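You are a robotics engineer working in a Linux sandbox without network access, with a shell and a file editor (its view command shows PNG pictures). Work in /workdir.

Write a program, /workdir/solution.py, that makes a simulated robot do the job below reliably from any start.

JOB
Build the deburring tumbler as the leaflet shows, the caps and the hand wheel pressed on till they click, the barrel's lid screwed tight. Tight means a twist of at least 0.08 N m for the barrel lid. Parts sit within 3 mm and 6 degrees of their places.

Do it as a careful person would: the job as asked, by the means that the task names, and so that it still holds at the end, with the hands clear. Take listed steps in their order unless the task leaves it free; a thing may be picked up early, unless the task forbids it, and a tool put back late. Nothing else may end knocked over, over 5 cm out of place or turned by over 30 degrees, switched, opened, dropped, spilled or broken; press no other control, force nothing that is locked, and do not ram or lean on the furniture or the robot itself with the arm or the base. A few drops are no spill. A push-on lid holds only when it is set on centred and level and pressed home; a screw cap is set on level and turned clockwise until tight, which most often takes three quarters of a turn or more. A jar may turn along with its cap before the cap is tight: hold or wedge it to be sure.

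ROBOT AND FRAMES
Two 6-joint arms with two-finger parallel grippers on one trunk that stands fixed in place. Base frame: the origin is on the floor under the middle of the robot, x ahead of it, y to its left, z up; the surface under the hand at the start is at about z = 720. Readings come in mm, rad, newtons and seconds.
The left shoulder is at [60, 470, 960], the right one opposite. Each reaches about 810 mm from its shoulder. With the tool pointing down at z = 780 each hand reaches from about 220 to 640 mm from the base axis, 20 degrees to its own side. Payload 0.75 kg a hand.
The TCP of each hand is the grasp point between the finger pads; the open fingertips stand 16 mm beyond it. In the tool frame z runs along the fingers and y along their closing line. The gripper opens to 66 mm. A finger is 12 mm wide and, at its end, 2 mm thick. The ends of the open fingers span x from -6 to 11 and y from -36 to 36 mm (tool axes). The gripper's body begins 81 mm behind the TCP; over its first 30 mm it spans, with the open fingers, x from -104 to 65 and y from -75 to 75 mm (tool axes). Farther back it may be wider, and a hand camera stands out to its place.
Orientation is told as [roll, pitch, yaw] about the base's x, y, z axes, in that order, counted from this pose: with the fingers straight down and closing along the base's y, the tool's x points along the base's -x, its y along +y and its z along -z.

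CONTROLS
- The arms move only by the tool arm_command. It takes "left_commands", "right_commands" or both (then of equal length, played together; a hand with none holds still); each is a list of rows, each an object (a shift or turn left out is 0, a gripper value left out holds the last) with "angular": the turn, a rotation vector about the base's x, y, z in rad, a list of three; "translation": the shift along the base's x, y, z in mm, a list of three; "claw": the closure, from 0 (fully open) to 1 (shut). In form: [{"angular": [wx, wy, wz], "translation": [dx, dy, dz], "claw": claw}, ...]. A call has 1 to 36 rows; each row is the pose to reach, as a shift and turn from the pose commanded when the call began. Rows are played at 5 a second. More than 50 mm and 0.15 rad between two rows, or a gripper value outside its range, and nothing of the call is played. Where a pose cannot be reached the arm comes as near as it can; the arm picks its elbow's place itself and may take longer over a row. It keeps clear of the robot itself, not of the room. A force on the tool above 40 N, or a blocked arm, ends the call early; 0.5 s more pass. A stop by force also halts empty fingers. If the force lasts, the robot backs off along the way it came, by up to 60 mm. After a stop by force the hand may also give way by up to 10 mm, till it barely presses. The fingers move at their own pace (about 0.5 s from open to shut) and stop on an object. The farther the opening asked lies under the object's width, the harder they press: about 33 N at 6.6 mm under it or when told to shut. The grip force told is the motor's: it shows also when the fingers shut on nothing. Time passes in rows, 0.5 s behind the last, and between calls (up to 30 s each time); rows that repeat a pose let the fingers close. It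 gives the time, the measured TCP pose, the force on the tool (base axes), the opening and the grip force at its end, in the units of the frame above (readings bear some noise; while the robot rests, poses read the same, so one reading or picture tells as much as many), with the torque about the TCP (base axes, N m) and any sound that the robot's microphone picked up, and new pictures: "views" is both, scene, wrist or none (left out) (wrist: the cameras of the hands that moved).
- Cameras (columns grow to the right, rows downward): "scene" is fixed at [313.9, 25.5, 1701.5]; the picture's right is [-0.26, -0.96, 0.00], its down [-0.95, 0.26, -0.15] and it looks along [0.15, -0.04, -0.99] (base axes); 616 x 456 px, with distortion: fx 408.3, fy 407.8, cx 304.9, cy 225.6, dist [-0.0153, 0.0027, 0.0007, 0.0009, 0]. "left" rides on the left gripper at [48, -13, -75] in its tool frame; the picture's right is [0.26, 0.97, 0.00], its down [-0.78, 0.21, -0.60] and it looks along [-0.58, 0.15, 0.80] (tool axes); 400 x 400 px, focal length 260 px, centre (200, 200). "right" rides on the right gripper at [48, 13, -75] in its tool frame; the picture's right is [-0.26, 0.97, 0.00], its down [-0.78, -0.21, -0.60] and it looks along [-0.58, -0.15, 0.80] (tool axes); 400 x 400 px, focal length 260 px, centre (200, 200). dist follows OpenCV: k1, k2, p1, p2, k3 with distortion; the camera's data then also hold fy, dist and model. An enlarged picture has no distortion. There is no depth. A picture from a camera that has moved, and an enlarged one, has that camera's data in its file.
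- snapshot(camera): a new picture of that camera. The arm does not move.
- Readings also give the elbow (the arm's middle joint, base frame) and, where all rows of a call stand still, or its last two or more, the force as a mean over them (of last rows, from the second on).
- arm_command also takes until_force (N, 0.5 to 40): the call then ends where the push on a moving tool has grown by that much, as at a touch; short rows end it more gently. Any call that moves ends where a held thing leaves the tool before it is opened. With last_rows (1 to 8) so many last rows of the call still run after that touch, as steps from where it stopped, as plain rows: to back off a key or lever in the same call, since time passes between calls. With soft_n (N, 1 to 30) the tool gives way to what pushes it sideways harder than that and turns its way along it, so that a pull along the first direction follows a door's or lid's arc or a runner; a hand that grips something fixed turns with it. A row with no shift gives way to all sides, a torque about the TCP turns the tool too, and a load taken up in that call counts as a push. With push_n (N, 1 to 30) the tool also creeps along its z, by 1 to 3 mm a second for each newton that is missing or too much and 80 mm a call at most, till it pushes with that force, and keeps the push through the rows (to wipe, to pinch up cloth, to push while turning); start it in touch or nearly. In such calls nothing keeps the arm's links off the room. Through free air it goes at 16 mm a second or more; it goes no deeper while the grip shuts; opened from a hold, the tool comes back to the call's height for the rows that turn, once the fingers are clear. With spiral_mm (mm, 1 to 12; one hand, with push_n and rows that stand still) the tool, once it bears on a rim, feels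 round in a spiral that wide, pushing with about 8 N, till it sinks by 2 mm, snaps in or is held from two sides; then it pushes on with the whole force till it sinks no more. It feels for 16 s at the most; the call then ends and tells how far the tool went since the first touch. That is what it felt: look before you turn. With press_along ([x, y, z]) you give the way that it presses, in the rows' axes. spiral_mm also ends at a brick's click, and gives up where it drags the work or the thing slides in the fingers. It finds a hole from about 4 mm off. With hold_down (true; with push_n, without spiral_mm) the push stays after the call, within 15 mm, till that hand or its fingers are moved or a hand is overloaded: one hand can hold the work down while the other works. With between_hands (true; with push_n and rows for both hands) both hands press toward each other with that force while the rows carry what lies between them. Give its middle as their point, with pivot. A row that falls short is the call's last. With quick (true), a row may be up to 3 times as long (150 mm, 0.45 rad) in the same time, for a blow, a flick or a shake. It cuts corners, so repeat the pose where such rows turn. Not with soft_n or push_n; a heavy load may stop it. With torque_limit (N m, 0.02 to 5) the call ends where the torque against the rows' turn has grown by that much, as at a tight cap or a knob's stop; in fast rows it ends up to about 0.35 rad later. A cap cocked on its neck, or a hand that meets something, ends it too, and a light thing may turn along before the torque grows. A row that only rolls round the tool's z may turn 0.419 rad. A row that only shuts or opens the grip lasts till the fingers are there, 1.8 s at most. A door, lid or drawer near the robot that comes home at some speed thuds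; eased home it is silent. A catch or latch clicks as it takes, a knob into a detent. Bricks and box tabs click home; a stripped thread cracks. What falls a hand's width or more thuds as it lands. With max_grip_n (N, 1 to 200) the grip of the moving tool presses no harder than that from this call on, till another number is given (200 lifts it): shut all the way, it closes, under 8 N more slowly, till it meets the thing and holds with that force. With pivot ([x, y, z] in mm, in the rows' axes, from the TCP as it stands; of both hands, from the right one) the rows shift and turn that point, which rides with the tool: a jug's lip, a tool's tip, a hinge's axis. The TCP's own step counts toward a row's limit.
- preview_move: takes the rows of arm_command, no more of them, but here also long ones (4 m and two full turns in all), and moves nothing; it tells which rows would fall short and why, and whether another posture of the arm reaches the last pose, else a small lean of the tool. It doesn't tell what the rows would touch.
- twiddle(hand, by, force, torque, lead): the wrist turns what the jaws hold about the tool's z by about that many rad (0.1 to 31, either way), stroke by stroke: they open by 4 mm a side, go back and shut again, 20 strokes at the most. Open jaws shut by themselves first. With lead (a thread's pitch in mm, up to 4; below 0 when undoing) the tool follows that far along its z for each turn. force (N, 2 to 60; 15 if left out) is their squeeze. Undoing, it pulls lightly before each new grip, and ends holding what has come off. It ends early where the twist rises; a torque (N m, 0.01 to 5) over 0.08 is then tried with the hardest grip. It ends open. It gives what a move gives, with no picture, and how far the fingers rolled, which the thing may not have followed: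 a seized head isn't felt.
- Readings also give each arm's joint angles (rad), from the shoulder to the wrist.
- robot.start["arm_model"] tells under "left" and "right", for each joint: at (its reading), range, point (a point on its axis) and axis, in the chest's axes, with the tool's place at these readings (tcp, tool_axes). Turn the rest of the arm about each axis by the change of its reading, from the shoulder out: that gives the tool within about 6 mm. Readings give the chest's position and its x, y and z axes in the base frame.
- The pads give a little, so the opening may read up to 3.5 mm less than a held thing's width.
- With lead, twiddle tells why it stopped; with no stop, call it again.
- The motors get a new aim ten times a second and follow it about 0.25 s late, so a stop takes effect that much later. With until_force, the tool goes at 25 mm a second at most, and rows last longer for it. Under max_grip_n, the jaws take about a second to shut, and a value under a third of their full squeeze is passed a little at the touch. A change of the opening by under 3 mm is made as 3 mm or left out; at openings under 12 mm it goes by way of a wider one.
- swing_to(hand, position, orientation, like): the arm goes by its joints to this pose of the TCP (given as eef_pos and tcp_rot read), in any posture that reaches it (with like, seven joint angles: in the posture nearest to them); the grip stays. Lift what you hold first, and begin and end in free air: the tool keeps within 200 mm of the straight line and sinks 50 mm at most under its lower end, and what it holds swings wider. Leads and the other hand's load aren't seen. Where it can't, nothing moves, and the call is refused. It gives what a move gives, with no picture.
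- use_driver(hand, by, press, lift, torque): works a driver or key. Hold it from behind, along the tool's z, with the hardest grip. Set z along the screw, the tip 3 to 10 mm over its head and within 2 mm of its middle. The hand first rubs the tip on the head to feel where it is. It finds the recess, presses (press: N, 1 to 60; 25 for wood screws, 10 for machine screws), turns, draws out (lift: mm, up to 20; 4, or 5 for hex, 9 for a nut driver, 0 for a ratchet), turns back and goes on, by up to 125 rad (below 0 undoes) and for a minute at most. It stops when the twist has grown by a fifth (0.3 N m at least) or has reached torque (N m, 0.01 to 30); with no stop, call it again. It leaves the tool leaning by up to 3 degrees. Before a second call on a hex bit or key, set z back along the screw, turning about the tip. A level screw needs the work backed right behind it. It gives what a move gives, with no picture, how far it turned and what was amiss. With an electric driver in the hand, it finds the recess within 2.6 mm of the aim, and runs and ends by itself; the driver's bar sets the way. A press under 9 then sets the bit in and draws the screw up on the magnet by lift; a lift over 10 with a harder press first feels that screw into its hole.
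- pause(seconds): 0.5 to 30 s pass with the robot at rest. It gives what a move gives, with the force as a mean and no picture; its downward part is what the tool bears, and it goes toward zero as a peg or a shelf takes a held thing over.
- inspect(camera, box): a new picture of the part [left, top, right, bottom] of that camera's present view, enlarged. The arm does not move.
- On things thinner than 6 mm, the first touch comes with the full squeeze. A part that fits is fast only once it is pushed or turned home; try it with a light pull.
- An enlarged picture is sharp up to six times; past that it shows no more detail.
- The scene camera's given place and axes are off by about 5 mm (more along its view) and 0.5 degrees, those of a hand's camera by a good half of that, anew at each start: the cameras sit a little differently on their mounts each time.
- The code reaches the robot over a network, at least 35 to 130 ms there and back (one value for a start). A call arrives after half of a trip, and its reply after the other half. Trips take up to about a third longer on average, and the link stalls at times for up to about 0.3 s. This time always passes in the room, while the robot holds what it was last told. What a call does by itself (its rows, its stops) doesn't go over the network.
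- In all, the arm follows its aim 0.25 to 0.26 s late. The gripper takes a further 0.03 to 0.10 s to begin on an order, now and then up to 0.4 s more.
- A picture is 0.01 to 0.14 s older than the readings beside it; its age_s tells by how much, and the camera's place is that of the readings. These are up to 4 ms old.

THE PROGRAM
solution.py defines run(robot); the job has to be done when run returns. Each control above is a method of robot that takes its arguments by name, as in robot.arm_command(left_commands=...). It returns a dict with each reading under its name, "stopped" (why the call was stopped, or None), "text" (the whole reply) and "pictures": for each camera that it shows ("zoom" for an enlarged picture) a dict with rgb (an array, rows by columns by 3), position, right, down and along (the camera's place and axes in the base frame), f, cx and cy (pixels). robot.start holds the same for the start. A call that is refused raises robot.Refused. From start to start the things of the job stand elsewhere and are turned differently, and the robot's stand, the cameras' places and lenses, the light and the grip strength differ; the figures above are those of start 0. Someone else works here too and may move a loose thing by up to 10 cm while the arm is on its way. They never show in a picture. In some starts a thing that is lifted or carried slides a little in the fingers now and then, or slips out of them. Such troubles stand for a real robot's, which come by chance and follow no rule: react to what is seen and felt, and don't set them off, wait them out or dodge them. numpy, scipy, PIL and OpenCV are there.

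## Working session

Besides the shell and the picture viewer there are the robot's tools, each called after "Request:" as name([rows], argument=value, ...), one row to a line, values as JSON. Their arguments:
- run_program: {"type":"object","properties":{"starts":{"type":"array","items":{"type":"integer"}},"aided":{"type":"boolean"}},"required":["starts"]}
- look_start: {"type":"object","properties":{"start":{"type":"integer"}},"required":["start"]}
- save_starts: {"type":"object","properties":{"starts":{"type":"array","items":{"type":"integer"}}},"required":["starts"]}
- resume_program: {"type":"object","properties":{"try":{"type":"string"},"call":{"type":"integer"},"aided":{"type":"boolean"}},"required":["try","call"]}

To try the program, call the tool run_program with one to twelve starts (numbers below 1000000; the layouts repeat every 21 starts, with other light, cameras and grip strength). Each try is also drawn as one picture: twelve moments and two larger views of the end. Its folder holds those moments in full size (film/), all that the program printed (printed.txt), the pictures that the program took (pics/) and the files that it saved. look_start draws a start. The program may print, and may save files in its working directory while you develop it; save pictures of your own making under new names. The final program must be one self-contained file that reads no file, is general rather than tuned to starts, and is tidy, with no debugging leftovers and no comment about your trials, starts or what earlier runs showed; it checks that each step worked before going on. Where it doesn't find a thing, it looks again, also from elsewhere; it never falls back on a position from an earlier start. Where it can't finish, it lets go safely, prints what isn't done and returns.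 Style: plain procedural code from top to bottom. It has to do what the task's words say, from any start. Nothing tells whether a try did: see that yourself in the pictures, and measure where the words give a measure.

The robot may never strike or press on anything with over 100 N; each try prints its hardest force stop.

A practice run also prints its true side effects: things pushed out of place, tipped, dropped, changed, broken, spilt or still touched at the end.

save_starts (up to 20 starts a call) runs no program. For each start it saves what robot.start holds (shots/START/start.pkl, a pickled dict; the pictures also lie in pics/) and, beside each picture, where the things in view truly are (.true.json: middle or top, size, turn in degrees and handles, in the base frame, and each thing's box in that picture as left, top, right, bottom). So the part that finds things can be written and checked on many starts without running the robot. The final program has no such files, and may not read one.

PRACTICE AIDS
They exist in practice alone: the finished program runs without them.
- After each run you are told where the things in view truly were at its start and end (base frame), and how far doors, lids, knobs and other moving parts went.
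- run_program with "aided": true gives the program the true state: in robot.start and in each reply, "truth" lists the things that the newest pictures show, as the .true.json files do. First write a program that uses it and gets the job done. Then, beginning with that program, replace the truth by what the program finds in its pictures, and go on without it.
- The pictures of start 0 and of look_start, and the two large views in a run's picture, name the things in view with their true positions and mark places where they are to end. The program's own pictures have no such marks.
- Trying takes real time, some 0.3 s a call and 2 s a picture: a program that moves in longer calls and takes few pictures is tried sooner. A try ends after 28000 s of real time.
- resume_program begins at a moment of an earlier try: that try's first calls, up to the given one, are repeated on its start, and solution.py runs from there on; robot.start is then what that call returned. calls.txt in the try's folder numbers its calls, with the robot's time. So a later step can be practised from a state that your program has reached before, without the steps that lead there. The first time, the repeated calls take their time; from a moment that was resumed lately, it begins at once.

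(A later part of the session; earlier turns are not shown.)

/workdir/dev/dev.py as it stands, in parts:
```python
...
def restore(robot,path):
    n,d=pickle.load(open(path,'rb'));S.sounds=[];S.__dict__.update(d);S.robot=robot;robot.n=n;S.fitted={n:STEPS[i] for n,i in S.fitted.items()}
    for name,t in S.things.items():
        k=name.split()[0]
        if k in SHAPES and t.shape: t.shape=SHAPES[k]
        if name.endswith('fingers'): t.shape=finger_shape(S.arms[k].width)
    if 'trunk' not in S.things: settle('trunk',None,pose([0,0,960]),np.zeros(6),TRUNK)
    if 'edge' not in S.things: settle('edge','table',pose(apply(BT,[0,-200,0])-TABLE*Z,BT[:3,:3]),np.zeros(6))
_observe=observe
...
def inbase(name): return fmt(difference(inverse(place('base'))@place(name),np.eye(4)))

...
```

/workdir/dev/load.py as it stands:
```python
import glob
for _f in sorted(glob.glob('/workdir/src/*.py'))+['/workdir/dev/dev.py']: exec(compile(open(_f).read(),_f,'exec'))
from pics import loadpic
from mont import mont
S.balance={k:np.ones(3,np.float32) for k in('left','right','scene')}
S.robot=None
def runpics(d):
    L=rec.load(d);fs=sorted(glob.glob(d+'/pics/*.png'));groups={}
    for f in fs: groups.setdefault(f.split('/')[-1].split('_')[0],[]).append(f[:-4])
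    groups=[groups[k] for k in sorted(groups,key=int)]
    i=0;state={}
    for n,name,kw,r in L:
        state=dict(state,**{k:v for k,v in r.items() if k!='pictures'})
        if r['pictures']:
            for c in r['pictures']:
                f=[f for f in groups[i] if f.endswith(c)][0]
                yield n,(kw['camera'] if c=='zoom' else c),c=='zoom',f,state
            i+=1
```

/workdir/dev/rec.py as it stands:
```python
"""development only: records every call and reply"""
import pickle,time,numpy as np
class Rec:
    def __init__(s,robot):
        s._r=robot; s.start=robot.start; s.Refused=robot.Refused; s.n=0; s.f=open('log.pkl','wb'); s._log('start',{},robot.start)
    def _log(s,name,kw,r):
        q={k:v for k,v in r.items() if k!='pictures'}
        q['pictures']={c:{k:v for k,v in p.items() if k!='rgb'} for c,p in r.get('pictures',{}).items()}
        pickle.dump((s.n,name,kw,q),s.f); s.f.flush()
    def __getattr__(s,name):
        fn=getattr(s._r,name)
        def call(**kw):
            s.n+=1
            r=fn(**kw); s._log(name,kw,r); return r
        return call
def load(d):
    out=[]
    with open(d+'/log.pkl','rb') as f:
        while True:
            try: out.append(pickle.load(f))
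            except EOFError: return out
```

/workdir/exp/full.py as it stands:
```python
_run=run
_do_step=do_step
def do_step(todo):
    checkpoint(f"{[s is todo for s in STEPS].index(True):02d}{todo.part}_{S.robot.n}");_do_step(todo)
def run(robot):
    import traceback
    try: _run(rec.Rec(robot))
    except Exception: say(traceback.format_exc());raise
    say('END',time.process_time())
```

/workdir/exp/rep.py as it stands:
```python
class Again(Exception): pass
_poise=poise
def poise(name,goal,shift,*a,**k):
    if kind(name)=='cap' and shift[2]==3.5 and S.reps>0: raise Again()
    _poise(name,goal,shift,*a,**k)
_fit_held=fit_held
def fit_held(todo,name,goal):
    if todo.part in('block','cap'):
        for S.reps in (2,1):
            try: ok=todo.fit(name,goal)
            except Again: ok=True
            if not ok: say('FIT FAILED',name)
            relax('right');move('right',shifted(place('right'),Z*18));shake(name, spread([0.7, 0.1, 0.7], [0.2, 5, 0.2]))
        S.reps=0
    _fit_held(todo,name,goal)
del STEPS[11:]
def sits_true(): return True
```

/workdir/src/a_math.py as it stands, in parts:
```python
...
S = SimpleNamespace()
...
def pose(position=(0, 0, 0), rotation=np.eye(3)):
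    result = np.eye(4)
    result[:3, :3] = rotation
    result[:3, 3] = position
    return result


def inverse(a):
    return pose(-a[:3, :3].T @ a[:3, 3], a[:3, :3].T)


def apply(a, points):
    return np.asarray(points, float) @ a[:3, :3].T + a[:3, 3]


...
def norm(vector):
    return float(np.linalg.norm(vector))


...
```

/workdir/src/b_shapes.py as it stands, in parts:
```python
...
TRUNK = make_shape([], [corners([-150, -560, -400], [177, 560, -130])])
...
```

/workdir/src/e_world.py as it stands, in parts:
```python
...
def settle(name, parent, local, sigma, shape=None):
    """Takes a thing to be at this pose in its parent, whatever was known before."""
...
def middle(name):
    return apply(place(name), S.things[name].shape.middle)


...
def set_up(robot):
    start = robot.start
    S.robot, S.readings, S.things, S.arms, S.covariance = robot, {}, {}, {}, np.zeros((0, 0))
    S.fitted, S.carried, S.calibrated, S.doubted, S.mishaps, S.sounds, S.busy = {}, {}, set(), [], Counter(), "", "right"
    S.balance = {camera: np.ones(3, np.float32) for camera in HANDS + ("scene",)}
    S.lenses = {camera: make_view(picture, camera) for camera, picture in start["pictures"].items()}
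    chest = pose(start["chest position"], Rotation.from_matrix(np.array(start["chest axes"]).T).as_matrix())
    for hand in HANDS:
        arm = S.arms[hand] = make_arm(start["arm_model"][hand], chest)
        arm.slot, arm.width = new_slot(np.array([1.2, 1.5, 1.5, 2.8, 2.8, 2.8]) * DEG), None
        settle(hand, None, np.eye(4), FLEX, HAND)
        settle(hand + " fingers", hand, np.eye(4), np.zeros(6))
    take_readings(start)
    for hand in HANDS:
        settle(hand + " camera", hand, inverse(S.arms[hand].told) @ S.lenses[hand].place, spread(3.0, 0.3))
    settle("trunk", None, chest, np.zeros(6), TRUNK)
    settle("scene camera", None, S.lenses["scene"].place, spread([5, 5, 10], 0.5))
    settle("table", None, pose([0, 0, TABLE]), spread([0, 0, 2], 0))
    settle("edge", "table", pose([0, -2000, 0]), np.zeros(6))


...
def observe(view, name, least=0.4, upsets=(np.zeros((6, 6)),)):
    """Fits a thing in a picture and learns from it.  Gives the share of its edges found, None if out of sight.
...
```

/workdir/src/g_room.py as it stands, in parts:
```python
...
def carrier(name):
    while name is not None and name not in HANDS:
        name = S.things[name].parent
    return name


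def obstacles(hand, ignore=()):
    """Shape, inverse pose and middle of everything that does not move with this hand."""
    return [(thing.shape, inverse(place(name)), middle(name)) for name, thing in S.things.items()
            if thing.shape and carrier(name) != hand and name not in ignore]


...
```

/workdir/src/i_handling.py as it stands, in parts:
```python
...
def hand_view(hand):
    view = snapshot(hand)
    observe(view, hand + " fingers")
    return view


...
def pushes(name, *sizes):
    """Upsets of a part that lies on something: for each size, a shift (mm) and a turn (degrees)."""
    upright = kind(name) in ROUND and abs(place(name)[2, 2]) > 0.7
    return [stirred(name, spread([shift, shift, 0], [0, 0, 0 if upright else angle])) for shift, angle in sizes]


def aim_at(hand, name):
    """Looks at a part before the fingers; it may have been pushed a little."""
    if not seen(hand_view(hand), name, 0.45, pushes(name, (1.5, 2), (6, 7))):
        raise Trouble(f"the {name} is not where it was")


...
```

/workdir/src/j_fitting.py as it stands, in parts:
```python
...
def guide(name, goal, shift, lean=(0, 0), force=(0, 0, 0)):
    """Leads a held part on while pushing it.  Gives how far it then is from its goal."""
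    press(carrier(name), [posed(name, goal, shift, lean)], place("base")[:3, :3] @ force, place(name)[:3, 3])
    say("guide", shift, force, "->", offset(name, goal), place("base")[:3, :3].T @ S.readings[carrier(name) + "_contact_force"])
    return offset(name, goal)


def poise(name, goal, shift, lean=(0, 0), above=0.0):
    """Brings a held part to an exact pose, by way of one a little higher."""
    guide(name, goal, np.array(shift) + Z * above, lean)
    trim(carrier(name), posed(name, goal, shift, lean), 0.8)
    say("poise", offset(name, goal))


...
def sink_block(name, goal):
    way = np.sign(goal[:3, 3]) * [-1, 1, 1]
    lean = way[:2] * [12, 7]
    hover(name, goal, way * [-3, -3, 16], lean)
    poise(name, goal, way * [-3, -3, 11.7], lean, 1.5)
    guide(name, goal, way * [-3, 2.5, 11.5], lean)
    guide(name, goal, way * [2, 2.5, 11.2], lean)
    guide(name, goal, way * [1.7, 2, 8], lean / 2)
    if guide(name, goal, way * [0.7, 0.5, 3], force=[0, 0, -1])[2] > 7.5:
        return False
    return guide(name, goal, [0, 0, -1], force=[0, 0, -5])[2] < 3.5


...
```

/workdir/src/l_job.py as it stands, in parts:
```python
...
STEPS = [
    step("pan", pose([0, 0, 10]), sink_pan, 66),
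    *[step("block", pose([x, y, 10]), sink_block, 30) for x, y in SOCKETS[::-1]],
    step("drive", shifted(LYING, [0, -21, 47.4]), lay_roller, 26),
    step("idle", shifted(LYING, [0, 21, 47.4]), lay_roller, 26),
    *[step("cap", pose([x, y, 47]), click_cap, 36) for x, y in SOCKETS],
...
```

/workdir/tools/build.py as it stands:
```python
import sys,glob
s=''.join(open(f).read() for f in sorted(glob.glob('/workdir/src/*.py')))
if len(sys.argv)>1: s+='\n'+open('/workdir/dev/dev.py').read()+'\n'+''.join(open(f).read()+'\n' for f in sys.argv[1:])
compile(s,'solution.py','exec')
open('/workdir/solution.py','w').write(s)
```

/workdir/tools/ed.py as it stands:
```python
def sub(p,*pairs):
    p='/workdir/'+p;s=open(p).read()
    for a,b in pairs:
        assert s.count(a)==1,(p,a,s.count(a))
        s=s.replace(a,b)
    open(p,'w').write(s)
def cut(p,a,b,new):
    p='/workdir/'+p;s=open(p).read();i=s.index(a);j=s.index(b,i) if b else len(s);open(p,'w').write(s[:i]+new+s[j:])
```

```bash
cd /workdir && cat src/k_finding.py; ls runs/040_start43/pics | head -20; ls runs/040_start43/o*.jpg | head -30 | xargs -n1 basename | tr '\n' ' '
```

```text
# ---------------------------------------------------------------- finding things

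# For each kind of part: its colour, and the least and the most area that shows it from above.
KINDS = {"barrel": ("yellow", 1200, 9000), "pan": ("pale", 3000, 9500), "drive": ("red", 700, 2600),
         "idle": ("grey", 1100, 3600), "wheel": ("black", 600, 2200), "lid": ("black", 400, 1600),
         "cap": ("orange", 180, 2200), "block": ("pale", 90, 2600)}
PARTS = ["barrel", "pan", "drive", "idle", "wheel", "lid"] + [f"{part} {n}" for part in ("cap", "block") for n in range(1, 5)]
WORK_AREA = corners([-400, -190, 0], [330, 200, 0])


def on_table(position, rotation):
    """A pose relative to the table, from a position and axes in the robot's frame."""
    return inverse(place("table")) @ pose(position, rotation)


def outline(view, shape, where):
    mask = np.zeros(view.image.shape[:2], np.uint8)
    for body in shape.bodies:
        points = apply(where, body)
        if apply(inverse(view.place), points)[:, 2].min() > 5:
            cv2.fillConvexPoly(mask, cv2.convexHull(np.round(project(view, points) * 8).astype(np.int32)), 1, shift=3)
    return mask


def grown(mask, pixels):
    return cv2.dilate(mask, cv2.getStructuringElement(cv2.MORPH_ELLIPSE, (2 * int(pixels) + 1,) * 2))


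def patches(view, mask, height):
    """The outline and the area of each patch of a mask, laid on a level over the table."""
    result = []
    for contour in cv2.findContours(mask.astype(np.uint8), cv2.RETR_EXTERNAL, cv2.CHAIN_APPROX_SIMPLE)[0]:
        if len(contour) > 3:
            points = on_level(view, contour[:, 0], place("table")[2, 3] + height)[:, :2].astype(np.float32)
            result.append((points, cv2.contourArea(points)))
    return sorted(result, key=lambda patch: -patch[1])


def balance_colours(view):
    """Judges a camera's colour cast by the wood around the base."""
    spots = np.array([[x, y, 0] for x in range(-260, 261, 10) for y in range(-160, 161, 10) if abs(x) > 110 or abs(y) > 80])
    view.place = place(view.camera + " camera")
    pixels = project(view, apply(place("base"), spots))
    colours = lookup(cv2.blur(view.image, (3, 3)), pixels[in_frame(view, pixels)][None])[0] + 1
    colours = colours[colours[:, 1] > 0.6 * np.median(colours[:, 1])]
    factors = (WOOD / np.median(colours / colours[:, 1:2], axis=0)).astype(np.float32)
    S.balance[view.camera] = S.balance[view.camera] * factors
    view.image, view.maps = view.image * factors, {}


def scene_view(points=None):
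    """A picture from the scene camera: all of its view, or the part that holds the points."""
    view = snapshot("scene") if points is None else close_up("scene", points)
    view.place = place("scene camera")
    return view


def find_base():
    """The base is the blue patch of its size; a yellow arrow marks its far end."""
    view = scene_view()
    red, _, blue = cv2.split(cv2.GaussianBlur(view.image, (0, 0), 1.0) + 4)
    bluish = (blue - red) / (blue + red)
    for points, _ in patches(view, bluish > np.median(bluish) + 0.2, 20):
        centre, (length, width), angle = cv2.minAreaRect(points)
        if abs(max(length, width) - 180) > 22 or abs(min(length, width) - 116) > 20:
            continue
        frame = on_table([*centre, place("table")[2, 3]], turn(Z * (angle + 90 * (width > length)) * DEG))
        settle("base", "table", frame, spread([6, 6, 0.03], [0.03, 0.03, 3]), BASE)
        balance_colours(view)
        view = scene_view(apply(place("base"), corners([-110, -80, 0], [110, 80, 20])))
        if (observe(view, "base") or 0) < 0.4:
            return False
        view.place = place("scene camera")
        arrows = project(view, apply(place("base"), [[[66, -43, 20], [-66, 43, 20]]]))
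        ahead, behind = lookup(cv2.blur(likeness(view, "yellow"), (9, 9)), arrows)[0]
        if behind > ahead:
            relabel("base", pose(rotation=turn(Z * np.pi)))
        return True
    return False


def sides(points):
    """Start, direction and length of the straight sides of a patch, which lies to their left."""
    ends = cv2.approxPolyDP(points, 7, True)[::int(np.sign(cv2.contourArea(points, True))), 0].astype(float)
    ends = np.c_[ends, np.full(len(ends), place("table")[2, 3])]
    return [(a, unit(b - a), norm(b - a)) for a, b in zip(ends, np.roll(ends, -1, axis=0))]


def find_surroundings():
    """Finds the table's edge before the left arm, and the leaflet that stands behind the base."""
    view = scene_view()
    wood = cv2.morphologyEx((likeness(view, "wood") > 0.5).astype(np.uint8), cv2.MORPH_OPEN, np.ones((3, 3)))
    table = cv2.convexHull(patches(view, wood, 0)[0][0])
    inward = place("base")[:3, 3] - S.arms["left"].shoulder
    start, along, _ = max(sides(table), key=lambda side: side[2] * (np.cross(Z, side[1]) @ inward))
    settle("edge", "table", on_table(start, turn(Z * heading(along))), np.zeros(6))
    fronts = []
    for points, area in patches(view, likeness(view, "pale") > 0.5, 0):
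        for start, along, length in sides(points) if area > 12000 else ():
            before = start + along * length / 2 - np.cross(Z, along) * 12
            if 250 < length < 460 and lookup(wood, project(view, before[None, None]))[0, 0] \
                    and cv2.pointPolygonTest(table, tuple(before[:2] + 24 * np.cross(Z, along)[:2]), False) > 0:
                fronts.append((norm(before - place("base")[:3, 3]), start, along, length))
    if fronts:
        _, start, along, length = min(fronts, key=lambda front: front[0])
        settle("leaflet", "table", on_table(start + along * max(length / 2, 202), turn(Z * heading(along))), np.zeros(6), LEAFLET)
    return bool(fronts)


def agreement(view, part, where, blockers):
    """How well a part's outline holds its colour, and nothing but that."""
    shape, tint = SHAPES[part], KINDS[part][0]
    colour = likeness(view, tint) if part != "drive" else np.maximum(likeness(view, tint), likeness(view, "grey"))
    inside = outline(view, shape, where)
    around = grown(inside, 3 * view.focal / norm(where[:3, 3] - view.place[:3, 3]) + 1) - inside
    clear = sum((outline(view, *blocker) for blocker in blockers), 0 * inside) == 0
    return float(colour[(inside > 0) & clear].sum() / (((inside > 0) & clear).sum() + 1)
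                 - colour[(around > 0) & clear].sum() / (((around > 0) & clear).sum() + 1))


def blotches(view, part, blockers):
    """Middle, direction, area and length of each patch of a part's colour that lies outside the blockers."""
    taken = grown(sum(outline(view, *blocker) for blocker in blockers), 2)
    mask = ((likeness(view, KINDS[part][0]) > 0.4) & (taken == 0)).astype(np.uint8)
    result = []
    for points, area in patches(view, cv2.morphologyEx(mask, cv2.MORPH_CLOSE, np.ones((3, 3))), 20):
        centre, (length, width), angle = cv2.minAreaRect(points)
        spot = np.r_[centre, place("table")[2, 3] + 20]
        if apply(inverse(place("edge")), spot)[1] > 0:
            result.append((spot, (angle + 90 * (width > length)) * DEG, area, max(length, width)))
    return result


def scene_view_of(spot, reach):
    return scene_view(spot + corners([-reach, -reach, 0], [reach, reach, 0]))


def fit_part(view, part, spot, direction, blockers):
    """The score and the pose of a part that stands at a spot; a roller lies on its rest."""
    shape, options = SHAPES[part], []
    for yaw in {"drive": (0, 180), "block": range(0, 180, 15), "cap": range(0, 180, 15)}.get(part, (0,)):
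        frame = pose(Z * (place("table")[2, 3] + 20 * (part in ROLLERS)), turn(Z * (direction + yaw * DEG)) @ RESTS[part][0])
        centre = apply(frame, shape.middle if part != "drive" else 0 * X)
        frame = shifted(frame, on_level(view, project(view, spot), centre[2]) - centre)
        errors = lever(pose(apply(frame, shape.middle)), frame[:3, 3]) * spread([4, 4, 0.1], [0.1, 0.1, 0.1 if part in ROUND else 6])
        change, _, share, _ = match(view, shape, frame, errors @ errors.T, blockers)
        frame = nudged(frame, change)
        options.append((share + agreement(view, part, frame, blockers), frame))
    return max(options, key=lambda option: option[0])


def find_parts(names, overview):
    """Finds loose parts in a picture of the table.  Gives the names of those that it did not find."""
    camera = overview.camera
    overview.place = place(camera + " camera")
    missing = []
    for part, (_, least, most) in KINDS.items():
        wanted, radius = [name for name in names if kind(name) == part], SHAPES[part].radius
        blockers = [(thing.shape, place(name)) for name, thing in S.things.items() if thing.shape and name not in ("rest", camera)]
        found = []
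        for spot, direction, area, length in blotches(overview, part, blockers) if wanted else ():
            if least < area < most and length < 2.3 * radius + 10:
                view = scene_view_of(spot, radius + 10) if camera == "scene" else overview
                near = [(shape, where) for shape, where in blockers
                        if norm(apply(where, shape.middle) - spot) < shape.radius + 3 * radius + 30]
                found.append((*fit_part(view, part, spot, direction, near), view))
                say(part, apply(inverse(place("base")), spot), round(area), found[-1][0])
        found = sorted((option for option in found if option[0] > 1.0), key=lambda option: -option[0])
        for name, (_, frame, view) in zip(wanted, found):
            put(name, "table", frame, spread([4, 4, 0.3 if part in ROLLERS else 0.03], [0.03, 0.03, 4 * (part not in ROUND)]))
            observe(view, name)
        missing += wanted[len(found):]
    return missing


def put(name, parent, where, sigma):
    """Takes a part to be at a pose; its errors are given in the robot's axes."""
    settle(name, parent, inverse(place(parent)) @ where, np.zeros(6))
    S.things[name].shape = SHAPES[kind(name)]
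    stir(name, sigma)


def forget(name):
    """Takes a part's place to be unknown.  Gives where it was last."""
    if name not in S.things:
        return place("base")[:3, 3]
    last = apply(place(name), SHAPES[kind(name)].middle)
    adopt(name, "table")
    S.things[name].shape = None
    return last


# ---------------------------------------------------------------- finding a part that has fallen

def relief(name, spots):
    """The height of whatever else lies under each of the spots."""
    heights = np.full(spots.shape[:-1], place("table")[2, 3])
    for shape, back, _ in surroundings(name):
        for planes in shape.solids:
            normals = planes[:, :3] @ back[:3, :3]
            rise = np.where(abs(normals[:, 2]) < 1e-6, 1e-6, normals[:, 2])
            levels = -(spots @ normals[:, :2].T + planes[:, :3] @ back[:3, 3] + planes[:, 3]) / rise
            top, bottom = levels[..., rise > 0].min(-1), levels[..., rise < 0].max(-1)
            heights = np.where(top > bottom, np.maximum(heights, top), heights)
    return heights


def ways_to_lie(name, spot, rest, count):
    """Axes with which a part may lie flat or lean on something near a spot, each with the places of its middle."""
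    shape, random = SHAPES[kind(name)], np.random.default_rng(0)
    half, flat = int(shape.radius) + 30, count // 8
    heights = relief(name, spot[:2] + np.mgrid[-half:half + 1, -half:half + 1].transpose(1, 2, 0))
    shifts = np.mgrid[-28:29:4, -28:29:4].reshape(2, -1).T
    points = np.vstack([cloud(shape)[::len(cloud(shape)) // 150 + 1], *shape.bodies]) - shape.middle
    for index in range(count):
        tilt = np.r_[random.normal(size=2), 0] * min(0.3, 12 / shape.radius) * (index >= flat)
        rotation = turn(tilt) @ turn(Z * 2 * np.pi * (index + random.random() * (index >= flat)) / flat) @ rest
        turned = points @ rotation.T
        cells = shifts[:, None] + np.round(turned[:, :2]).astype(int) + half
        levels = (heights[cells[..., 0], cells[..., 1]] - turned[:, 2]).max(1)
        keep = (levels + turned[:, 2].min() > place("table")[2, 3] + 0.5) | (index < flat)
        if keep.any():
            yield rotation, np.c_[spot[:2] + shifts, levels][keep]


def resemblance(view, part, rotation, places):
    """How well a picture shows a part with these axes, for each place of its middle."""
    shape, centre = SHAPES[part], places.mean(0)
    rows = visible_edges(view, shape, pose(centre - rotation @ shape.middle, rotation), [], margin=-1000)
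    points, tangents, inward, weight = (row[::len(row) // 60 + 1] for row in rows)
    normals = edge_geometry(view, points, tangents, inward, centre)[1]
    blur = round(2 * view.focal / norm(centre - view.place[:3, 3]))
    return edge_scores(view, blur, KINDS[part][0], project(view, points + (places - centre)[:, None]), normals) @ weight / weight.sum()


def fit_fallen(views, part, frame):
    """The score and the pose of a part, fitted in several pictures from a guess."""
    shape, scores = SHAPES[part], []
    errors = lever(pose(apply(frame, shape.middle)), frame[:3, 3]) * spread(3, 2 + 100 / shape.radius)
    covariance = errors @ errors.T
    for view in views * 2:
        covariance = covariance + errors @ errors.T / 25
        change, evidence, share, _ = match(view, shape, frame, covariance, view.blockers)
        frame, covariance = nudged(frame, change), np.linalg.inv(np.linalg.inv(covariance) + evidence)
        scores.append(share + agreement(view, part, frame, view.fingers))
    return np.mean(scores[len(views):]), frame


def views_of(name):
    """Pictures of the spot where a part is thought to be, from the scene camera and from two sides."""
    spot, radius = middle(name), S.things[name].shape.radius
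    views = [scene_view_of(spot, radius + 70)]
    views[0].blockers, views[0].fingers = in_the_way(views[0], name), []
    for hand in sorted(HANDS, key=lambda hand: norm(spot - S.arms[hand].shoulder)):
        for azimuth in (0.6, -0.6):
            if len(views) < 3 and view_from(hand, spot, azimuth, 0, 170 + radius / 2):
                view = hand_view(hand)
                observe(view, "base")
                view.place, view.blockers = place(hand + " camera"), in_the_way(view, name)
                view.fingers = [(finger_shape(S.arms[hand].width), place(hand))]
                views.append(view)
        park(hand)
    return views


def lay_to_rest(name, frame):
    """Takes a part to lie in a pose, or flat on the table if it nearly does so."""
    part, rotation, sigma = kind(name), frame[:3, :3], spread(1.5, 3)
    centre = apply(frame, SHAPES[part].middle)
    if part in ROUND + ROLLERS:
        rotation = rotation @ turn(Z * np.arctan2(rotation[2, 1], rotation[2, 0]))
    frame = pose(centre - rotation @ SHAPES[part].middle, rotation)
    for up in [side * axis for axis in np.eye(3) for side in (1, -1) if angle_between(rotation @ axis * side, Z) < 9 * DEG]:
        flat = shifted(resting(part, turn_onto(rotation @ up, Z) @ rotation), [*centre[:2], place("table")[2, 3]])
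        if centre[2] - apply(flat, SHAPES[part].middle)[2] < 3:
            frame, sigma = flat, spread([1.5, 1.5, 0.03], [0.03, 0.03, 3])
    put(name, "table", frame, sigma)


def track_down(name, last):
    """Finds a part however it lies, beginning near where it was last.  Tells whether it found it."""
    part, shape, best = kind(name), SHAPES[kind(name)], (0.0, None)
    family = {"pale", "grey", "black"} if KINDS[part][0] in ("pale", "grey", "black") else {KINDS[part][0]}
    known = [(thing.shape, place(other)) for other, thing in S.things.items() if thing.shape and other != "base"
             and (KINDS[kind(other)][0] in family if other in PARTS else other != "rest" or part not in ROLLERS)]
    spots = [spot for spot, _, area, _ in blotches(scene_view(apply(place("base"), WORK_AREA)), part, known)
             if KINDS[part][1] / 2 < area < KINDS[part][2] * 1.5]
    for spot in sorted(spots, key=lambda spot: norm(spot - last))[:3] + [np.r_[last[:2], place("table")[2, 3] + 20]]:
        put(name, "table", pose(spot - shape.middle), np.zeros(6))
        try:
            views = views_of(name)
        finally:
            forget(name)
        for rest in RESTS[part]:
            guesses = []
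            for rotation, places in ways_to_lie(name, spot, rest, 1600 // len(RESTS[part])):
                scores = sum(resemblance(view, part, rotation, places) for view in views)
                guesses.append((scores.max(), pose(places[scores.argmax()] - rotation @ shape.middle, rotation)))
            guesses.sort(key=lambda guess: -guess[0])
            fits = [fit_fallen(views, part, frame) for _, frame in guesses[:20 // len(RESTS[part])]]
            say("track", name, len(views), round(guesses[0][0], 2), [round(fit[0], 2) for fit in fits])
            best = max([best] + fits, key=lambda fit: fit[0])
        if best[0] > 1.25:
            break
    if best[0] > 0.9:
        lay_to_rest(name, best[1])
        say("tracked", name, round(best[0], 2), inbase(name), true(name))
    return best[0] > 0.9
000_left.json
000_left.png
000_right.json
000_right.png
000_scene.json
000_scene.png
008_scene.json
008_scene.png
009_zoom.json
009_zoom.png
010_scene.json
010_scene.png
011_zoom.json
011_zoom.png
012_zoom.json
012_zoom.png
013_zoom.json
013_zoom.png
014_zoom.json
014_zoom.png
o0008.jpg o0012.jpg o0013.jpg o0021.jpg o0024.jpg o0025.jpg o0028.jpg o0036.jpg o0038.jpg o0040.jpg o0042.jpg o0044.jpg o0048.jpg o0050.jpg o0052.jpg o0054.jpg o0062.jpg o0064.jpg o0067.jpg o0070.jpg o0073.jpg o0076.jpg o0084.jpg o0087.jpg o0089.jpg o0091.jpg o0102.jpg o0106.jpg o0107.jpg o0108.jpg 
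```

```bash
cd /workdir && python3 - <<'EOF'
from PIL import Image
d='runs/040_start43/pics/'
a=Image.open(d+'010_scene.png').convert('RGB');b=Image.open(d+'011_zoom.png').convert('RGB')
print(a.size,b.size)
W=Image.new('RGB',(a.width*2+b.width,max(a.height*2,b.height)));W.paste(a.resize((a.width*2,a.height*2),Image.BICUBIC),(0,0));W.paste(b,(a.width*2,0));W.save('v/a.jpg',quality=90)
EOF
```

```text
(616, 456) (616, 456)
```

View /workdir/v/a.jpg

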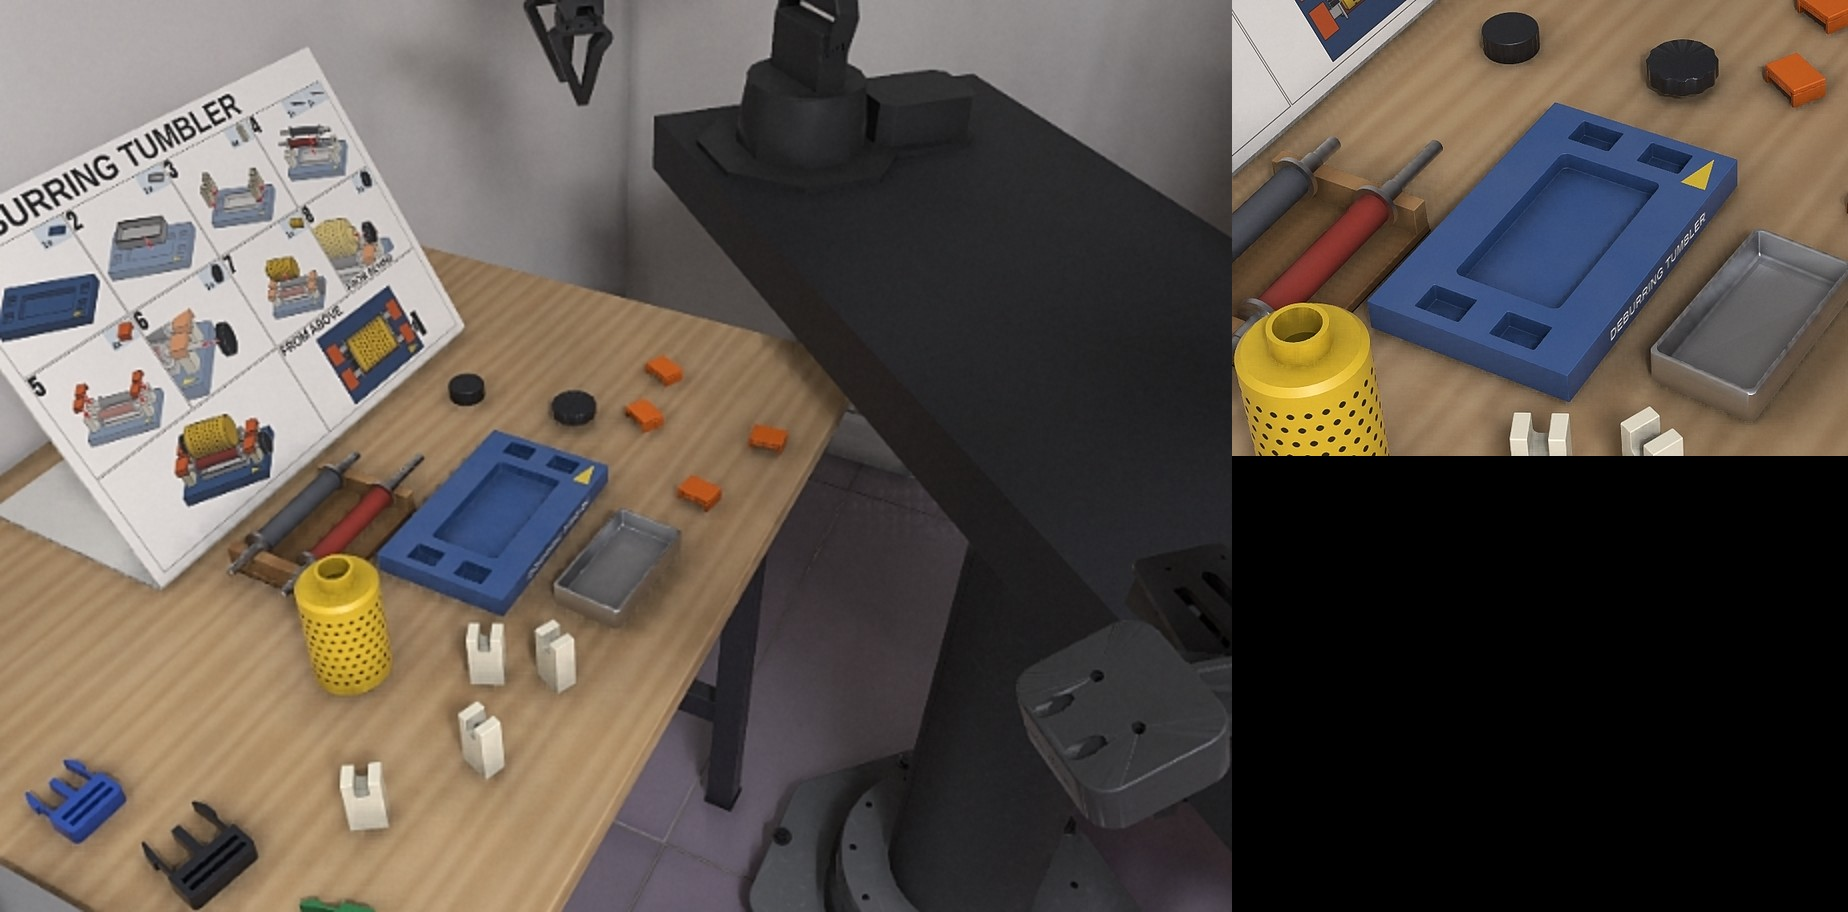

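```bash
cd /workdir && ls shots | tr '\n' ' '; echo; python3 - <<'EOF'
import glob,json,numpy as np
seen={}
for f in sorted(glob.glob('/workdir/runs/*/pics/000_scene.json')+glob.glob('/workdir/shots/*/pics/*scene.json')):
    j=json.load(open(f));k=f.split('/')[3].split('start')[-1]
    if k in seen: continue
    seen[k]=j
for k in sorted(seen,key=int):
    j=seen[k];print(k,np.round(j['position']),np.round(j['along'],2),round(j['f']))
EOF
cat tools/det.py; cat > /tmp/r.py <<'EOF'
import glob,pickle,sys
src=''.join(open(f).read() for f in sorted(glob.glob('/workdir/src/*.py')));exec(src);exec(open('/workdir/dev/dev.py').read())
class R: pass
restore(R(),glob.glob('/workdir/runs/040_start43/cp_00pan*')[0])
print(inbase('edge'),inbase('leaflet'))
EOF
OMP_NUM_THREADS=1 python3 /tmp/r.py
```

```text
0 1 10 11 12 13 14 15 16 17 18 19 2 3 4 5 6 7 8 9 
0 [ 314.   26. 1702.] [ 0.15 -0.04 -0.99] 408
1 [ 143. -167. 1648.] [ 0.37  0.16 -0.91] 528
2 [ 342.    8. 1714.] [ 0.11 -0.01 -0.99] 378
3 [ 324.   34. 1714.] [ 0.12 -0.07 -0.99] 421
4 [ 372.   48. 1705.] [ 0.06 -0.09 -0.99] 494
5 [ 278.  242. 1673.] [ 0.16 -0.34 -0.93] 479
6 [ 415.  143. 1684.] [ 0.03 -0.21 -0.98] 432
7 [ 369.   68. 1706.] [ 0.11 -0.1  -0.99] 470
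8 [ 400.   89. 1705.] [ 0.05 -0.11 -0.99] 404
9 [ 573.  228. 1673.] [-0.17 -0.3  -0.94] 542
10 [ -70.  349. 2340.] [ 0.32 -0.24 -0.92] 603
11 [ 116.  246. 1981.] [ 0.26 -0.24 -0.93] 603
12 [ 408.  242. 1887.] [ 0.02 -0.3  -0.95] 603
13 [ 445.  114. 1707.] [-0.02 -0.15 -0.99] 430
14 [ 242.  178. 1686.] [ 0.25 -0.18 -0.95] 480
15 [ 503.  188. 1683.] [-0.09 -0.25 -0.96] 510
16 [ 502.  208. 1676.] [-0.08 -0.28 -0.96] 480
17 [ 230.  264. 2026.] [ 0.17 -0.25 -0.95] 603
18 [ 420.  304. 1889.] [ 0.01 -0.3  -0.95] 603
19 [ 478.  271. 1671.] [ 0.06 -0.37 -0.93] 552
23 [ 338.   -7. 1714.] [ 0.1 -0.  -1. ] 395
26 [ 323.    0. 1727.] [ 0.1  -0.01 -0.99] 424
28 [ 446.  115. 1701.] [ 0.04 -0.17 -0.98] 435
29 [ 286.   54. 1697.] [ 0.19 -0.03 -0.98] 460
31 [ 385.   36. 1718.] [ 0.05 -0.09 -0.99] 424
32 [ 471.  164. 1684.] [ 0.   -0.23 -0.97] 442
33 [ 487.  166. 1686.] [-0.08 -0.27 -0.96] 558
34 [ 201.   96. 1680.] [ 0.27 -0.11 -0.96] 431
35 [ 409.  104. 1727.] [-0.01 -0.12 -0.99] 421
36 [ 553.  194. 1675.] [-0.14 -0.26 -0.95] 554
37 [ 180. -126. 1700.] [ 0.26  0.04 -0.96] 494
38 [ 456.  176. 1706.] [-0.03 -0.23 -0.97] 475
39 [ 439.   99. 1713.] [ 0.05 -0.14 -0.99] 427
40 [ 336.    9. 1734.] [ 0.1  -0.07 -0.99] 458
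42 [ 140.  -54. 1656.] [ 0.33  0.01 -0.94] 474
43 [ 631.  598. 1364.] [-0.25 -0.74 -0.62] 584
44 [ 384.  287. 2023.] [ 0.01 -0.25 -0.97] 603
45 [ 344.  -13. 1719.] [ 0.1  -0.03 -0.99] 428
exec(open('/workdir/dev/fake.py').read())
TR=pickle.load(open('/workdir/truth0.pkl','rb'))
V='-v' in sys.argv
_say=say
def say(*a):
    if V and 'obs' not in a[0]: _say(*a)
kinds={'chip pan':'pan','bearing block':'block','drive roller':'drive','idle roller':'idle','tumbler barrel':'barrel','bearing cap':'cap','hand wheel':'wheel','barrel lid':'lid'}
ims=[]
for i in [int(a) for a in sys.argv[1:] if a!='-v']:
    r=fake(i);t0=time.time()
    ok=find_base(),find_surroundings();miss=find_parts(PARTS,scene_view(apply(place('base'),WORK_AREA)))
    B=inverse(place('base'));out=[]
    for n in PARTS:
        if n in miss: continue
        c=apply(B,middle(n));t=min([t for t in TR[i] if kinds.get(t['name'])==kind(n)],key=lambda t:norm(apply(inverse(BT),t['centre'])-c))
        e=c-apply(inverse(BT),t['centre']);T=B@place(n)
        dy=0 if kind(n) in ROUND else wrap(heading(T[:3,2] if n in('drive','idle') else T[:3,0])/DEG-(t['yaw']+135)-(90 if n in('drive','idle') else 0),180)
        if norm(e)>2 or abs(dy)>2.5 or n in ROLLERS: out.append(f'{n} {e.round(1)} {dy:.0f}')
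    E=B@place('edge');L=B@place('leaflet') if ok[1] else np.eye(4);lt=[t for t in TR[i] if t['name']=='leaflet' and t['size'][0]>400]
    print(i,ok,miss,fmt(difference(place('base'),BT))[:60],'edge %.1f %.1f'%(-apply(inverse(E),[0,0,0])[1],heading(E[:3,0])/DEG),'leaf',L[:2,3].round(),round(heading(L[:3,0])/DEG,1),lt and (apply(inverse(BT),lt[0]['centre'])[:2]-[0,96.5]).round(),out,f'{time.time()-t0:.0f}s',r.pics)
[-274.99 -205.     -0.05    0.01   -0.01    0.23] [ 30.6  189.98   0.03   0.01  -0.01  -1.68]
```

Request:
save_starts(starts=[105,106,107,108,109,110,111,112,113,114,115,116,117,118,119,120,121,122,123,124])

```text
shots/105: start.pkl, pics/000_scene.true.json, pics/000_right.true.json, pics/000_left.true.json
shots/106: start.pkl, pics/000_scene.true.json, pics/000_right.true.json, pics/000_left.true.json
shots/107: start.pkl, pics/000_scene.true.json, pics/000_right.true.json, pics/000_left.true.json
shots/108: start.pkl, pics/000_scene.true.json, pics/000_right.true.json, pics/000_left.true.json
shots/109: start.pkl, pics/000_scene.true.json, pics/000_right.true.json, pics/000_left.true.json
shots/110: start.pkl, pics/000_scene.true.json, pics/000_right.true.json, pics/000_left.true.json
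shots/111: start.pkl, pics/000_scene.true.json, pics/000_right.true.json, pics/000_left.true.json
shots/112: start.pkl, pics/000_scene.true.json, pics/000_right.true.json, pics/000_left.true.json
shots/113: start.pkl, pics/000_scene.true.json, pics/000_right.true.json, pics/000_left.true.json
shots/114: start.pkl, pics/000_scene.true.json, pics/000_right.true.json, pics/000_left.true.json
shots/115: start.pkl, pics/000_scene.true.json, pics/000_right.true.json, pics/000_left.true.json
shots/116: start.pkl, pics/000_scene.true.json, pics/000_right.true.json, pics/000_left.true.json
shots/117: start.pkl, pics/000_scene.true.json, pics/000_right.true.json, pics/000_left.true.json
shots/118: start.pkl, pics/000_scene.true.json, pics/000_right.true.json, pics/000_left.true.json
shots/119: start.pkl, pics/000_scene.true.json, pics/000_right.true.json, pics/000_left.true.json
shots/120: start.pkl, pics/000_scene.true.json, pics/000_right.true.json, pics/000_left.true.json
shots/121: start.pkl, pics/000_scene.true.json, pics/000_right.true.json, pics/000_left.true.json
shots/122: start.pkl, pics/000_scene.true.json, pics/000_right.true.json, pics/000_left.true.json
shots/123: start.pkl, pics/000_scene.true.json, pics/000_right.true.json, pics/000_left.true.json
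shots/124: start.pkl, pics/000_scene.true.json, pics/000_right.true.json, pics/000_left.true.json
```

Request:
save_starts(starts=[126,127,128,129,130,131,132,133,134,135,136,137,138,139,140,141,142,143,144,145])

```text
shots/126: start.pkl, pics/000_scene.true.json, pics/000_right.true.json, pics/000_left.true.json
shots/127: start.pkl, pics/000_scene.true.json, pics/000_right.true.json, pics/000_left.true.json
shots/128: start.pkl, pics/000_scene.true.json, pics/000_right.true.json, pics/000_left.true.json
shots/129: start.pkl, pics/000_scene.true.json, pics/000_right.true.json, pics/000_left.true.json
shots/130: start.pkl, pics/000_scene.true.json, pics/000_right.true.json, pics/000_left.true.json
shots/131: start.pkl, pics/000_scene.true.json, pics/000_right.true.json, pics/000_left.true.json
shots/132: start.pkl, pics/000_scene.true.json, pics/000_right.true.json, pics/000_left.true.json
shots/133: start.pkl, pics/000_scene.true.json, pics/000_right.true.json, pics/000_left.true.json
shots/134: start.pkl, pics/000_scene.true.json, pics/000_right.true.json, pics/000_left.true.json
shots/135: start.pkl, pics/000_scene.true.json, pics/000_right.true.json, pics/000_left.true.json
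shots/136: start.pkl, pics/000_scene.true.json, pics/000_right.true.json, pics/000_left.true.json
shots/137: start.pkl, pics/000_scene.true.json, pics/000_right.true.json, pics/000_left.true.json
shots/138: start.pkl, pics/000_scene.true.json, pics/000_right.true.json, pics/000_left.true.json
shots/139: start.pkl, pics/000_scene.true.json, pics/000_right.true.json, pics/000_left.true.json
shots/140: start.pkl, pics/000_scene.true.json, pics/000_right.true.json, pics/000_left.true.json
shots/141: start.pkl, pics/000_scene.true.json, pics/000_right.true.json, pics/000_left.true.json
shots/142: start.pkl, pics/000_scene.true.json, pics/000_right.true.json, pics/000_left.true.json
shots/143: start.pkl, pics/000_scene.true.json, pics/000_right.true.json, pics/000_left.true.json
shots/144: start.pkl, pics/000_scene.true.json, pics/000_right.true.json, pics/000_left.true.json
shots/145: start.pkl, pics/000_scene.true.json, pics/000_right.true.json, pics/000_left.true.json
```

Request:
save_starts(starts=[147,148,149,150,151,152,153,154,155,156,157,158,159,160,161,162,163,164,165,166])

```text
shots/147: start.pkl, pics/000_scene.true.json, pics/000_right.true.json, pics/000_left.true.json
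shots/148: start.pkl, pics/000_scene.true.json, pics/000_right.true.json, pics/000_left.true.json
shots/149: start.pkl, pics/000_scene.true.json, pics/000_right.true.json, pics/000_left.true.json
shots/150: start.pkl, pics/000_scene.true.json, pics/000_right.true.json, pics/000_left.true.json
shots/151: start.pkl, pics/000_scene.true.json, pics/000_right.true.json, pics/000_left.true.json
shots/152: start.pkl, pics/000_scene.true.json, pics/000_right.true.json, pics/000_left.true.json
shots/153: start.pkl, pics/000_scene.true.json, pics/000_right.true.json, pics/000_left.true.json
shots/154: start.pkl, pics/000_scene.true.json, pics/000_right.true.json, pics/000_left.true.json
shots/155: start.pkl, pics/000_scene.true.json, pics/000_right.true.json, pics/000_left.true.json
shots/156: start.pkl, pics/000_scene.true.json, pics/000_right.true.json, pics/000_left.true.json
shots/157: start.pkl, pics/000_scene.true.json, pics/000_right.true.json, pics/000_left.true.json
shots/158: start.pkl, pics/000_scene.true.json, pics/000_right.true.json, pics/000_left.true.json
shots/159: start.pkl, pics/000_scene.true.json, pics/000_right.true.json, pics/000_left.true.json
shots/160: start.pkl, pics/000_scene.true.json, pics/000_right.true.json, pics/000_left.true.json
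shots/161: start.pkl, pics/000_scene.true.json, pics/000_right.true.json, pics/000_left.true.json
shots/162: start.pkl, pics/000_scene.true.json, pics/000_right.true.json, pics/000_left.true.json
shots/163: start.pkl, pics/000_scene.true.json, pics/000_right.true.json, pics/000_left.true.json
shots/164: start.pkl, pics/000_scene.true.json, pics/000_right.true.json, pics/000_left.true.json
shots/165: start.pkl, pics/000_scene.true.json, pics/000_right.true.json, pics/000_left.true.json
shots/166: start.pkl, pics/000_scene.true.json, pics/000_right.true.json, pics/000_left.true.json
```

```bash
cd /workdir && cat dev/fake.py; python3 - <<'EOF'
import glob,json,numpy as np
for k in list(range(105,167)):
    fs=glob.glob(f'/workdir/shots/{k}/pics/*scene.json')
    if not fs: continue
    j=json.load(open(fs[0]))
    if j['along'][2]>-0.92 or j['position'][2]>1800: print(k,np.round(j['position']),np.round(j['along'],2),round(j['f']))
EOF
```

```text
"""offline robot whose scene camera is a stored mosaic"""
exec(open('/workdir/dev/load.py').read())
class Fake:
        d=pickle.load(open(path,'rb'));s.d=d;s.start=d['start'];s.n=0;s.pics=0
        f=d['full'];s.k=k=5;H,W=f['rgb'].shape[:2];s.F=f['f']*k;s.C=(np.array([f['cx'],f['cy']])+.5)*k-.5
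        K=np.array([[f['f'],0,f['cx']],[0,f.get('fy',f['f']),f['cy']],[0,0,1]]);s.K=np.array([[s.F,0,s.C[0]],[0,s.F,s.C[1]],[0,0,1]])
        m=cv2.initUndistortRectifyMap(K,np.array(f['dist'] if f.get('dist') is not None else [0]*5,float),None,s.K,(W*k,H*k),cv2.CV_32FC1)
        s.M=cv2.remap(f['rgb'],*m,cv2.INTER_LINEAR);s.A=np.c_[f['right'],f['down'],f['along']]
        for t in d['tiles']:
            Kt=np.array([[t['f'],0,t['cx']],[0,t['f'],t['cy']],[0,0,1]]);At=np.c_[t['right'],t['down'],t['along']]
            Hm=s.K@s.A.T@At@np.linalg.inv(Kt)
            w=cv2.warpPerspective(t['rgb'],Hm,(W*k,H*k),flags=cv2.INTER_CUBIC);mk=cv2.warpPerspective(np.full(t['rgb'].shape[:2],255,np.uint8),Hm,(W*k,H*k))
            mk=cv2.erode(mk,np.ones((7,7)))==255;s.M[mk]=w[mk]
    def snapshot(s,camera): s.pics+=1;return dict(s.d['reply'],pictures={'scene':s.d['full']})
    def inspect(s,camera,box):
        s.pics+=1;f=s.d['full'];H,W=f['rgb'].shape[:2];z=min(W/(box[2]-box[0]),H/(box[3]-box[1]))
        F=f['f']*z;c=(np.array([f['cx'],f['cy']])-box[:2]+.5)*z-.5;K=np.array([[F,0,c[0]],[0,F,c[1]],[0,0,1]])
        M=cv2.GaussianBlur(s.M,(0,0),.4*s.k/z) if z<4 else s.M
        return dict(pictures={'zoom':dict(rgb=cv2.warpPerspective(M,K@np.linalg.inv(s.K),(W,H)),f=F,cx=c[0],cy=c[1],position=f['position'],right=f['right'],down=f['down'],along=f['along'])})
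def fake(i,run='033'):
    f=glob.glob(f'/workdir/runs/*_start{i}/data.pkl')[-1];r=Fake(f);set_up(r)
    for n,name,kw,q in rec.load(f[:-9]): take_readings(q)
    return r
cv2.setNumThreads(1)
110 [ 223.  384. 1988.] [ 0.15 -0.35 -0.92] 603
114 [ 428.  339. 2022.] [-0.01 -0.34 -0.94] 603
118 [ 510.  370. 1874.] [-0.08 -0.35 -0.93] 603
120 [ 375.  343. 2003.] [ 0.03 -0.32 -0.95] 603
130 [  98.  109. 2003.] [ 0.28 -0.1  -0.95] 603
137 [ 135. -193. 1643.] [ 0.35  0.18 -0.92] 563
141 [ 414.  364. 1895.] [ 0.   -0.36 -0.93] 603
144 [ 354.  237. 2039.] [ 0.07 -0.24 -0.97] 603
151 [ 254.  121. 2037.] [ 0.15 -0.13 -0.98] 603
157 [ 110.  197. 2003.] [ 0.27 -0.18 -0.95] 603
```

```bash
cd /workdir && cat > /tmp/e.py <<'EOF'
exec(open('/workdir/tools/ed.py').read())
J='src/j_fitting.py'
sub(J,('''    lean = way[:2] * [12, 7]
''','''    lean = way[:2] * [12, 8]
'''),('''    poise(name, goal, way * [-3, -3, 11.7], lean, 1.5)
    guide(name, goal, way * [-3, 2.5, 11.5], lean)
    guide(name, goal, way * [2, 2.5, 11.2], lean)
    guide(name, goal, way * [1.7, 2, 8], lean / 2)
    if guide(name, goal, way * [0.7, 0.5, 3], force=[0, 0, -1])[2] > 7.5:
''','''    poise(name, goal, way * [-3, -3, 11.2], lean, 1.5)
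    guide(name, goal, way * [-3, 2.5, 10.7], lean)
    guide(name, goal, way * [1.8, 2.5, 10], lean)
    guide(name, goal, way * [2.2, 2, 7.5], lean / 2)
    if guide(name, goal, way * [1.5, 0.5, 3], force=[0, 0, -1])[2] > 7.5:
'''))
sub('src/e_world.py',('''    settle("trunk", None, chest, np.zeros(6), TRUNK)
''','''    S.trunk = TRUNK, inverse(chest), apply(chest, TRUNK.middle)
'''))
sub('src/g_room.py',('''            if thing.shape and carrier(name) != hand and name not in ignore]''','''            if thing.shape and carrier(name) != hand and name not in ignore] + [S.trunk]'''))
sub('dev/dev.py',('''    if 'trunk' not in S.things: settle('trunk',None,pose([0,0,960]),np.zeros(6),TRUNK)
''','''    if 'trunk' in S.things: S.things['trunk'].shape=None
    S.trunk=TRUNK,inverse(pose([0,0,960])),apply(pose([0,0,960]),TRUNK.middle)
'''))
EOF
python3 /tmp/e.py; grep -n trunk src/*.py; grep -v " obs " runs/040_start45/dev.txt | awk -F'[][]' '$2>=440 && $2<=480' | cut -c1-200; grep " obs " runs/040_start45/dev.txt | awk -F'[][]' '$2>=440 && $2<=456' | cut -c1-200
```

```text
src/e_world.py:154:    S.trunk = TRUNK, inverse(chest), apply(chest, TRUNK.middle)
src/g_room.py:27:            if thing.shape and carrier(name) != hand and name not in ignore] + [S.trunk]
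[440] guide [4, 0, 12] (0, 0, 0) -> [ 5.33 -0.35  9.07] [ 5.52 -1.26  2.5 ]
[441] guide [-2.5, 0, 11] (0, 0, 0) -> [-0.54  0.03  9.8 ] [13.65 -0.05  1.7 ]
[442] guide [-2, 0, 1] (0, 0, 0) -> [-1.03  0.31  0.2 ] [-14.78   1.32  -4.61]
[443] guide [0, 0, -1] [0, 0, -3] -> [-0.63 -0.05 -0.13] [-13.16   1.96   0.6 ]
[447] in place idle 0.7930042959127365 0.27 [  -0.76   20.83   47.19 -126.65   -0.31 -127.56]
[447] done idle TRUE idle roller [-0.7 20.5 47. ] yaw 135.0 tilt 90 base [491.0, -110.0, 730.0] -135.0
[447] checkpoint 07cap_447
[447] ==== take cap 4 right False 30 2.8 [ 110.71 -110.57    0.04   -0.     -0.02  -25.47]
[455] TROUBLE the cap 4 is not between the fingers
[462] in place idle 0.74658095176595 0.34 [ -0.41  20.98  47.17 124.99  -0.06 129.47]
[462] in place drive 0.5362442158764299 0.18 [ -0.37 -20.62  46.99 126.13  -0.24 128.2 ]
[471] cap [188.03 -96.85  20.06] 777 1.7941878944488538
[471] survey [] [('barrel', '[-158.47   91.57   -0.06   -0.03    0.06  -50.49]'), ('wheel', '[ 173.4    24.62    0.04    0.02   -0.02 -124.55]'), ('lid', '[ 236.4    30.73    0.06    0.03   -0.01 -150
[471] checkpoint 07cap_471
[471] ==== take cap 4 right False 30 2.7 [189.37 -95.98   0.06   0.    -0.02 -30.4 ]
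[447]   obs right 259 base 0.97 [ 0.27 -0.1   0.04  0.01 -0.07  0.05] sd [0.8  0.79 0.66 0.25 0.25 0.27]
[447]   obs right 259 idle 0.79 [-0.34 -0.3  -0.09 -0.81  0.8   0.22] sd [0.43 0.42 0.5  0.44 0.44 0.2 ]
[449]   obs right 259 cap 4 0.53 [-16.26 -18.53   0.04  -0.02   0.03  -2.3 ] sd [0.87 0.93 0.74 0.26 0.26 0.68]
[454]   obs right 259 cap 4 0.04 [-0. -0.  0. -0.  0. -0.] sd [0.83 0.72 0.7  0.26 0.27 0.99]
```

```bash
cd /workdir && cat > /tmp/e.py <<'EOF'
exec(open('/workdir/tools/ed.py').read())
sub('src/i_handling.py',('''    if not seen(hand_view(hand), name, 0.45, pushes(name, (1.5, 2), (6, 7))):
''','''    before = middle(name)
    share = observe(hand_view(hand), name, 0.45, pushes(name, (1.5, 2), (6, 7))) or 0
    if share < (0.45 if norm(middle(name) - before) < 7 else 0.7):
'''))
sub('exp/rep.py',("in('block','cap')","in('block',)"),("del STEPS[11:]\ndef sits_true(): return True\n","S.reps=0\n"))
EOF
python3 /tmp/e.py; python3 tools/build.py exp/rep.py exp/full.py
```

```text
(no output)
```

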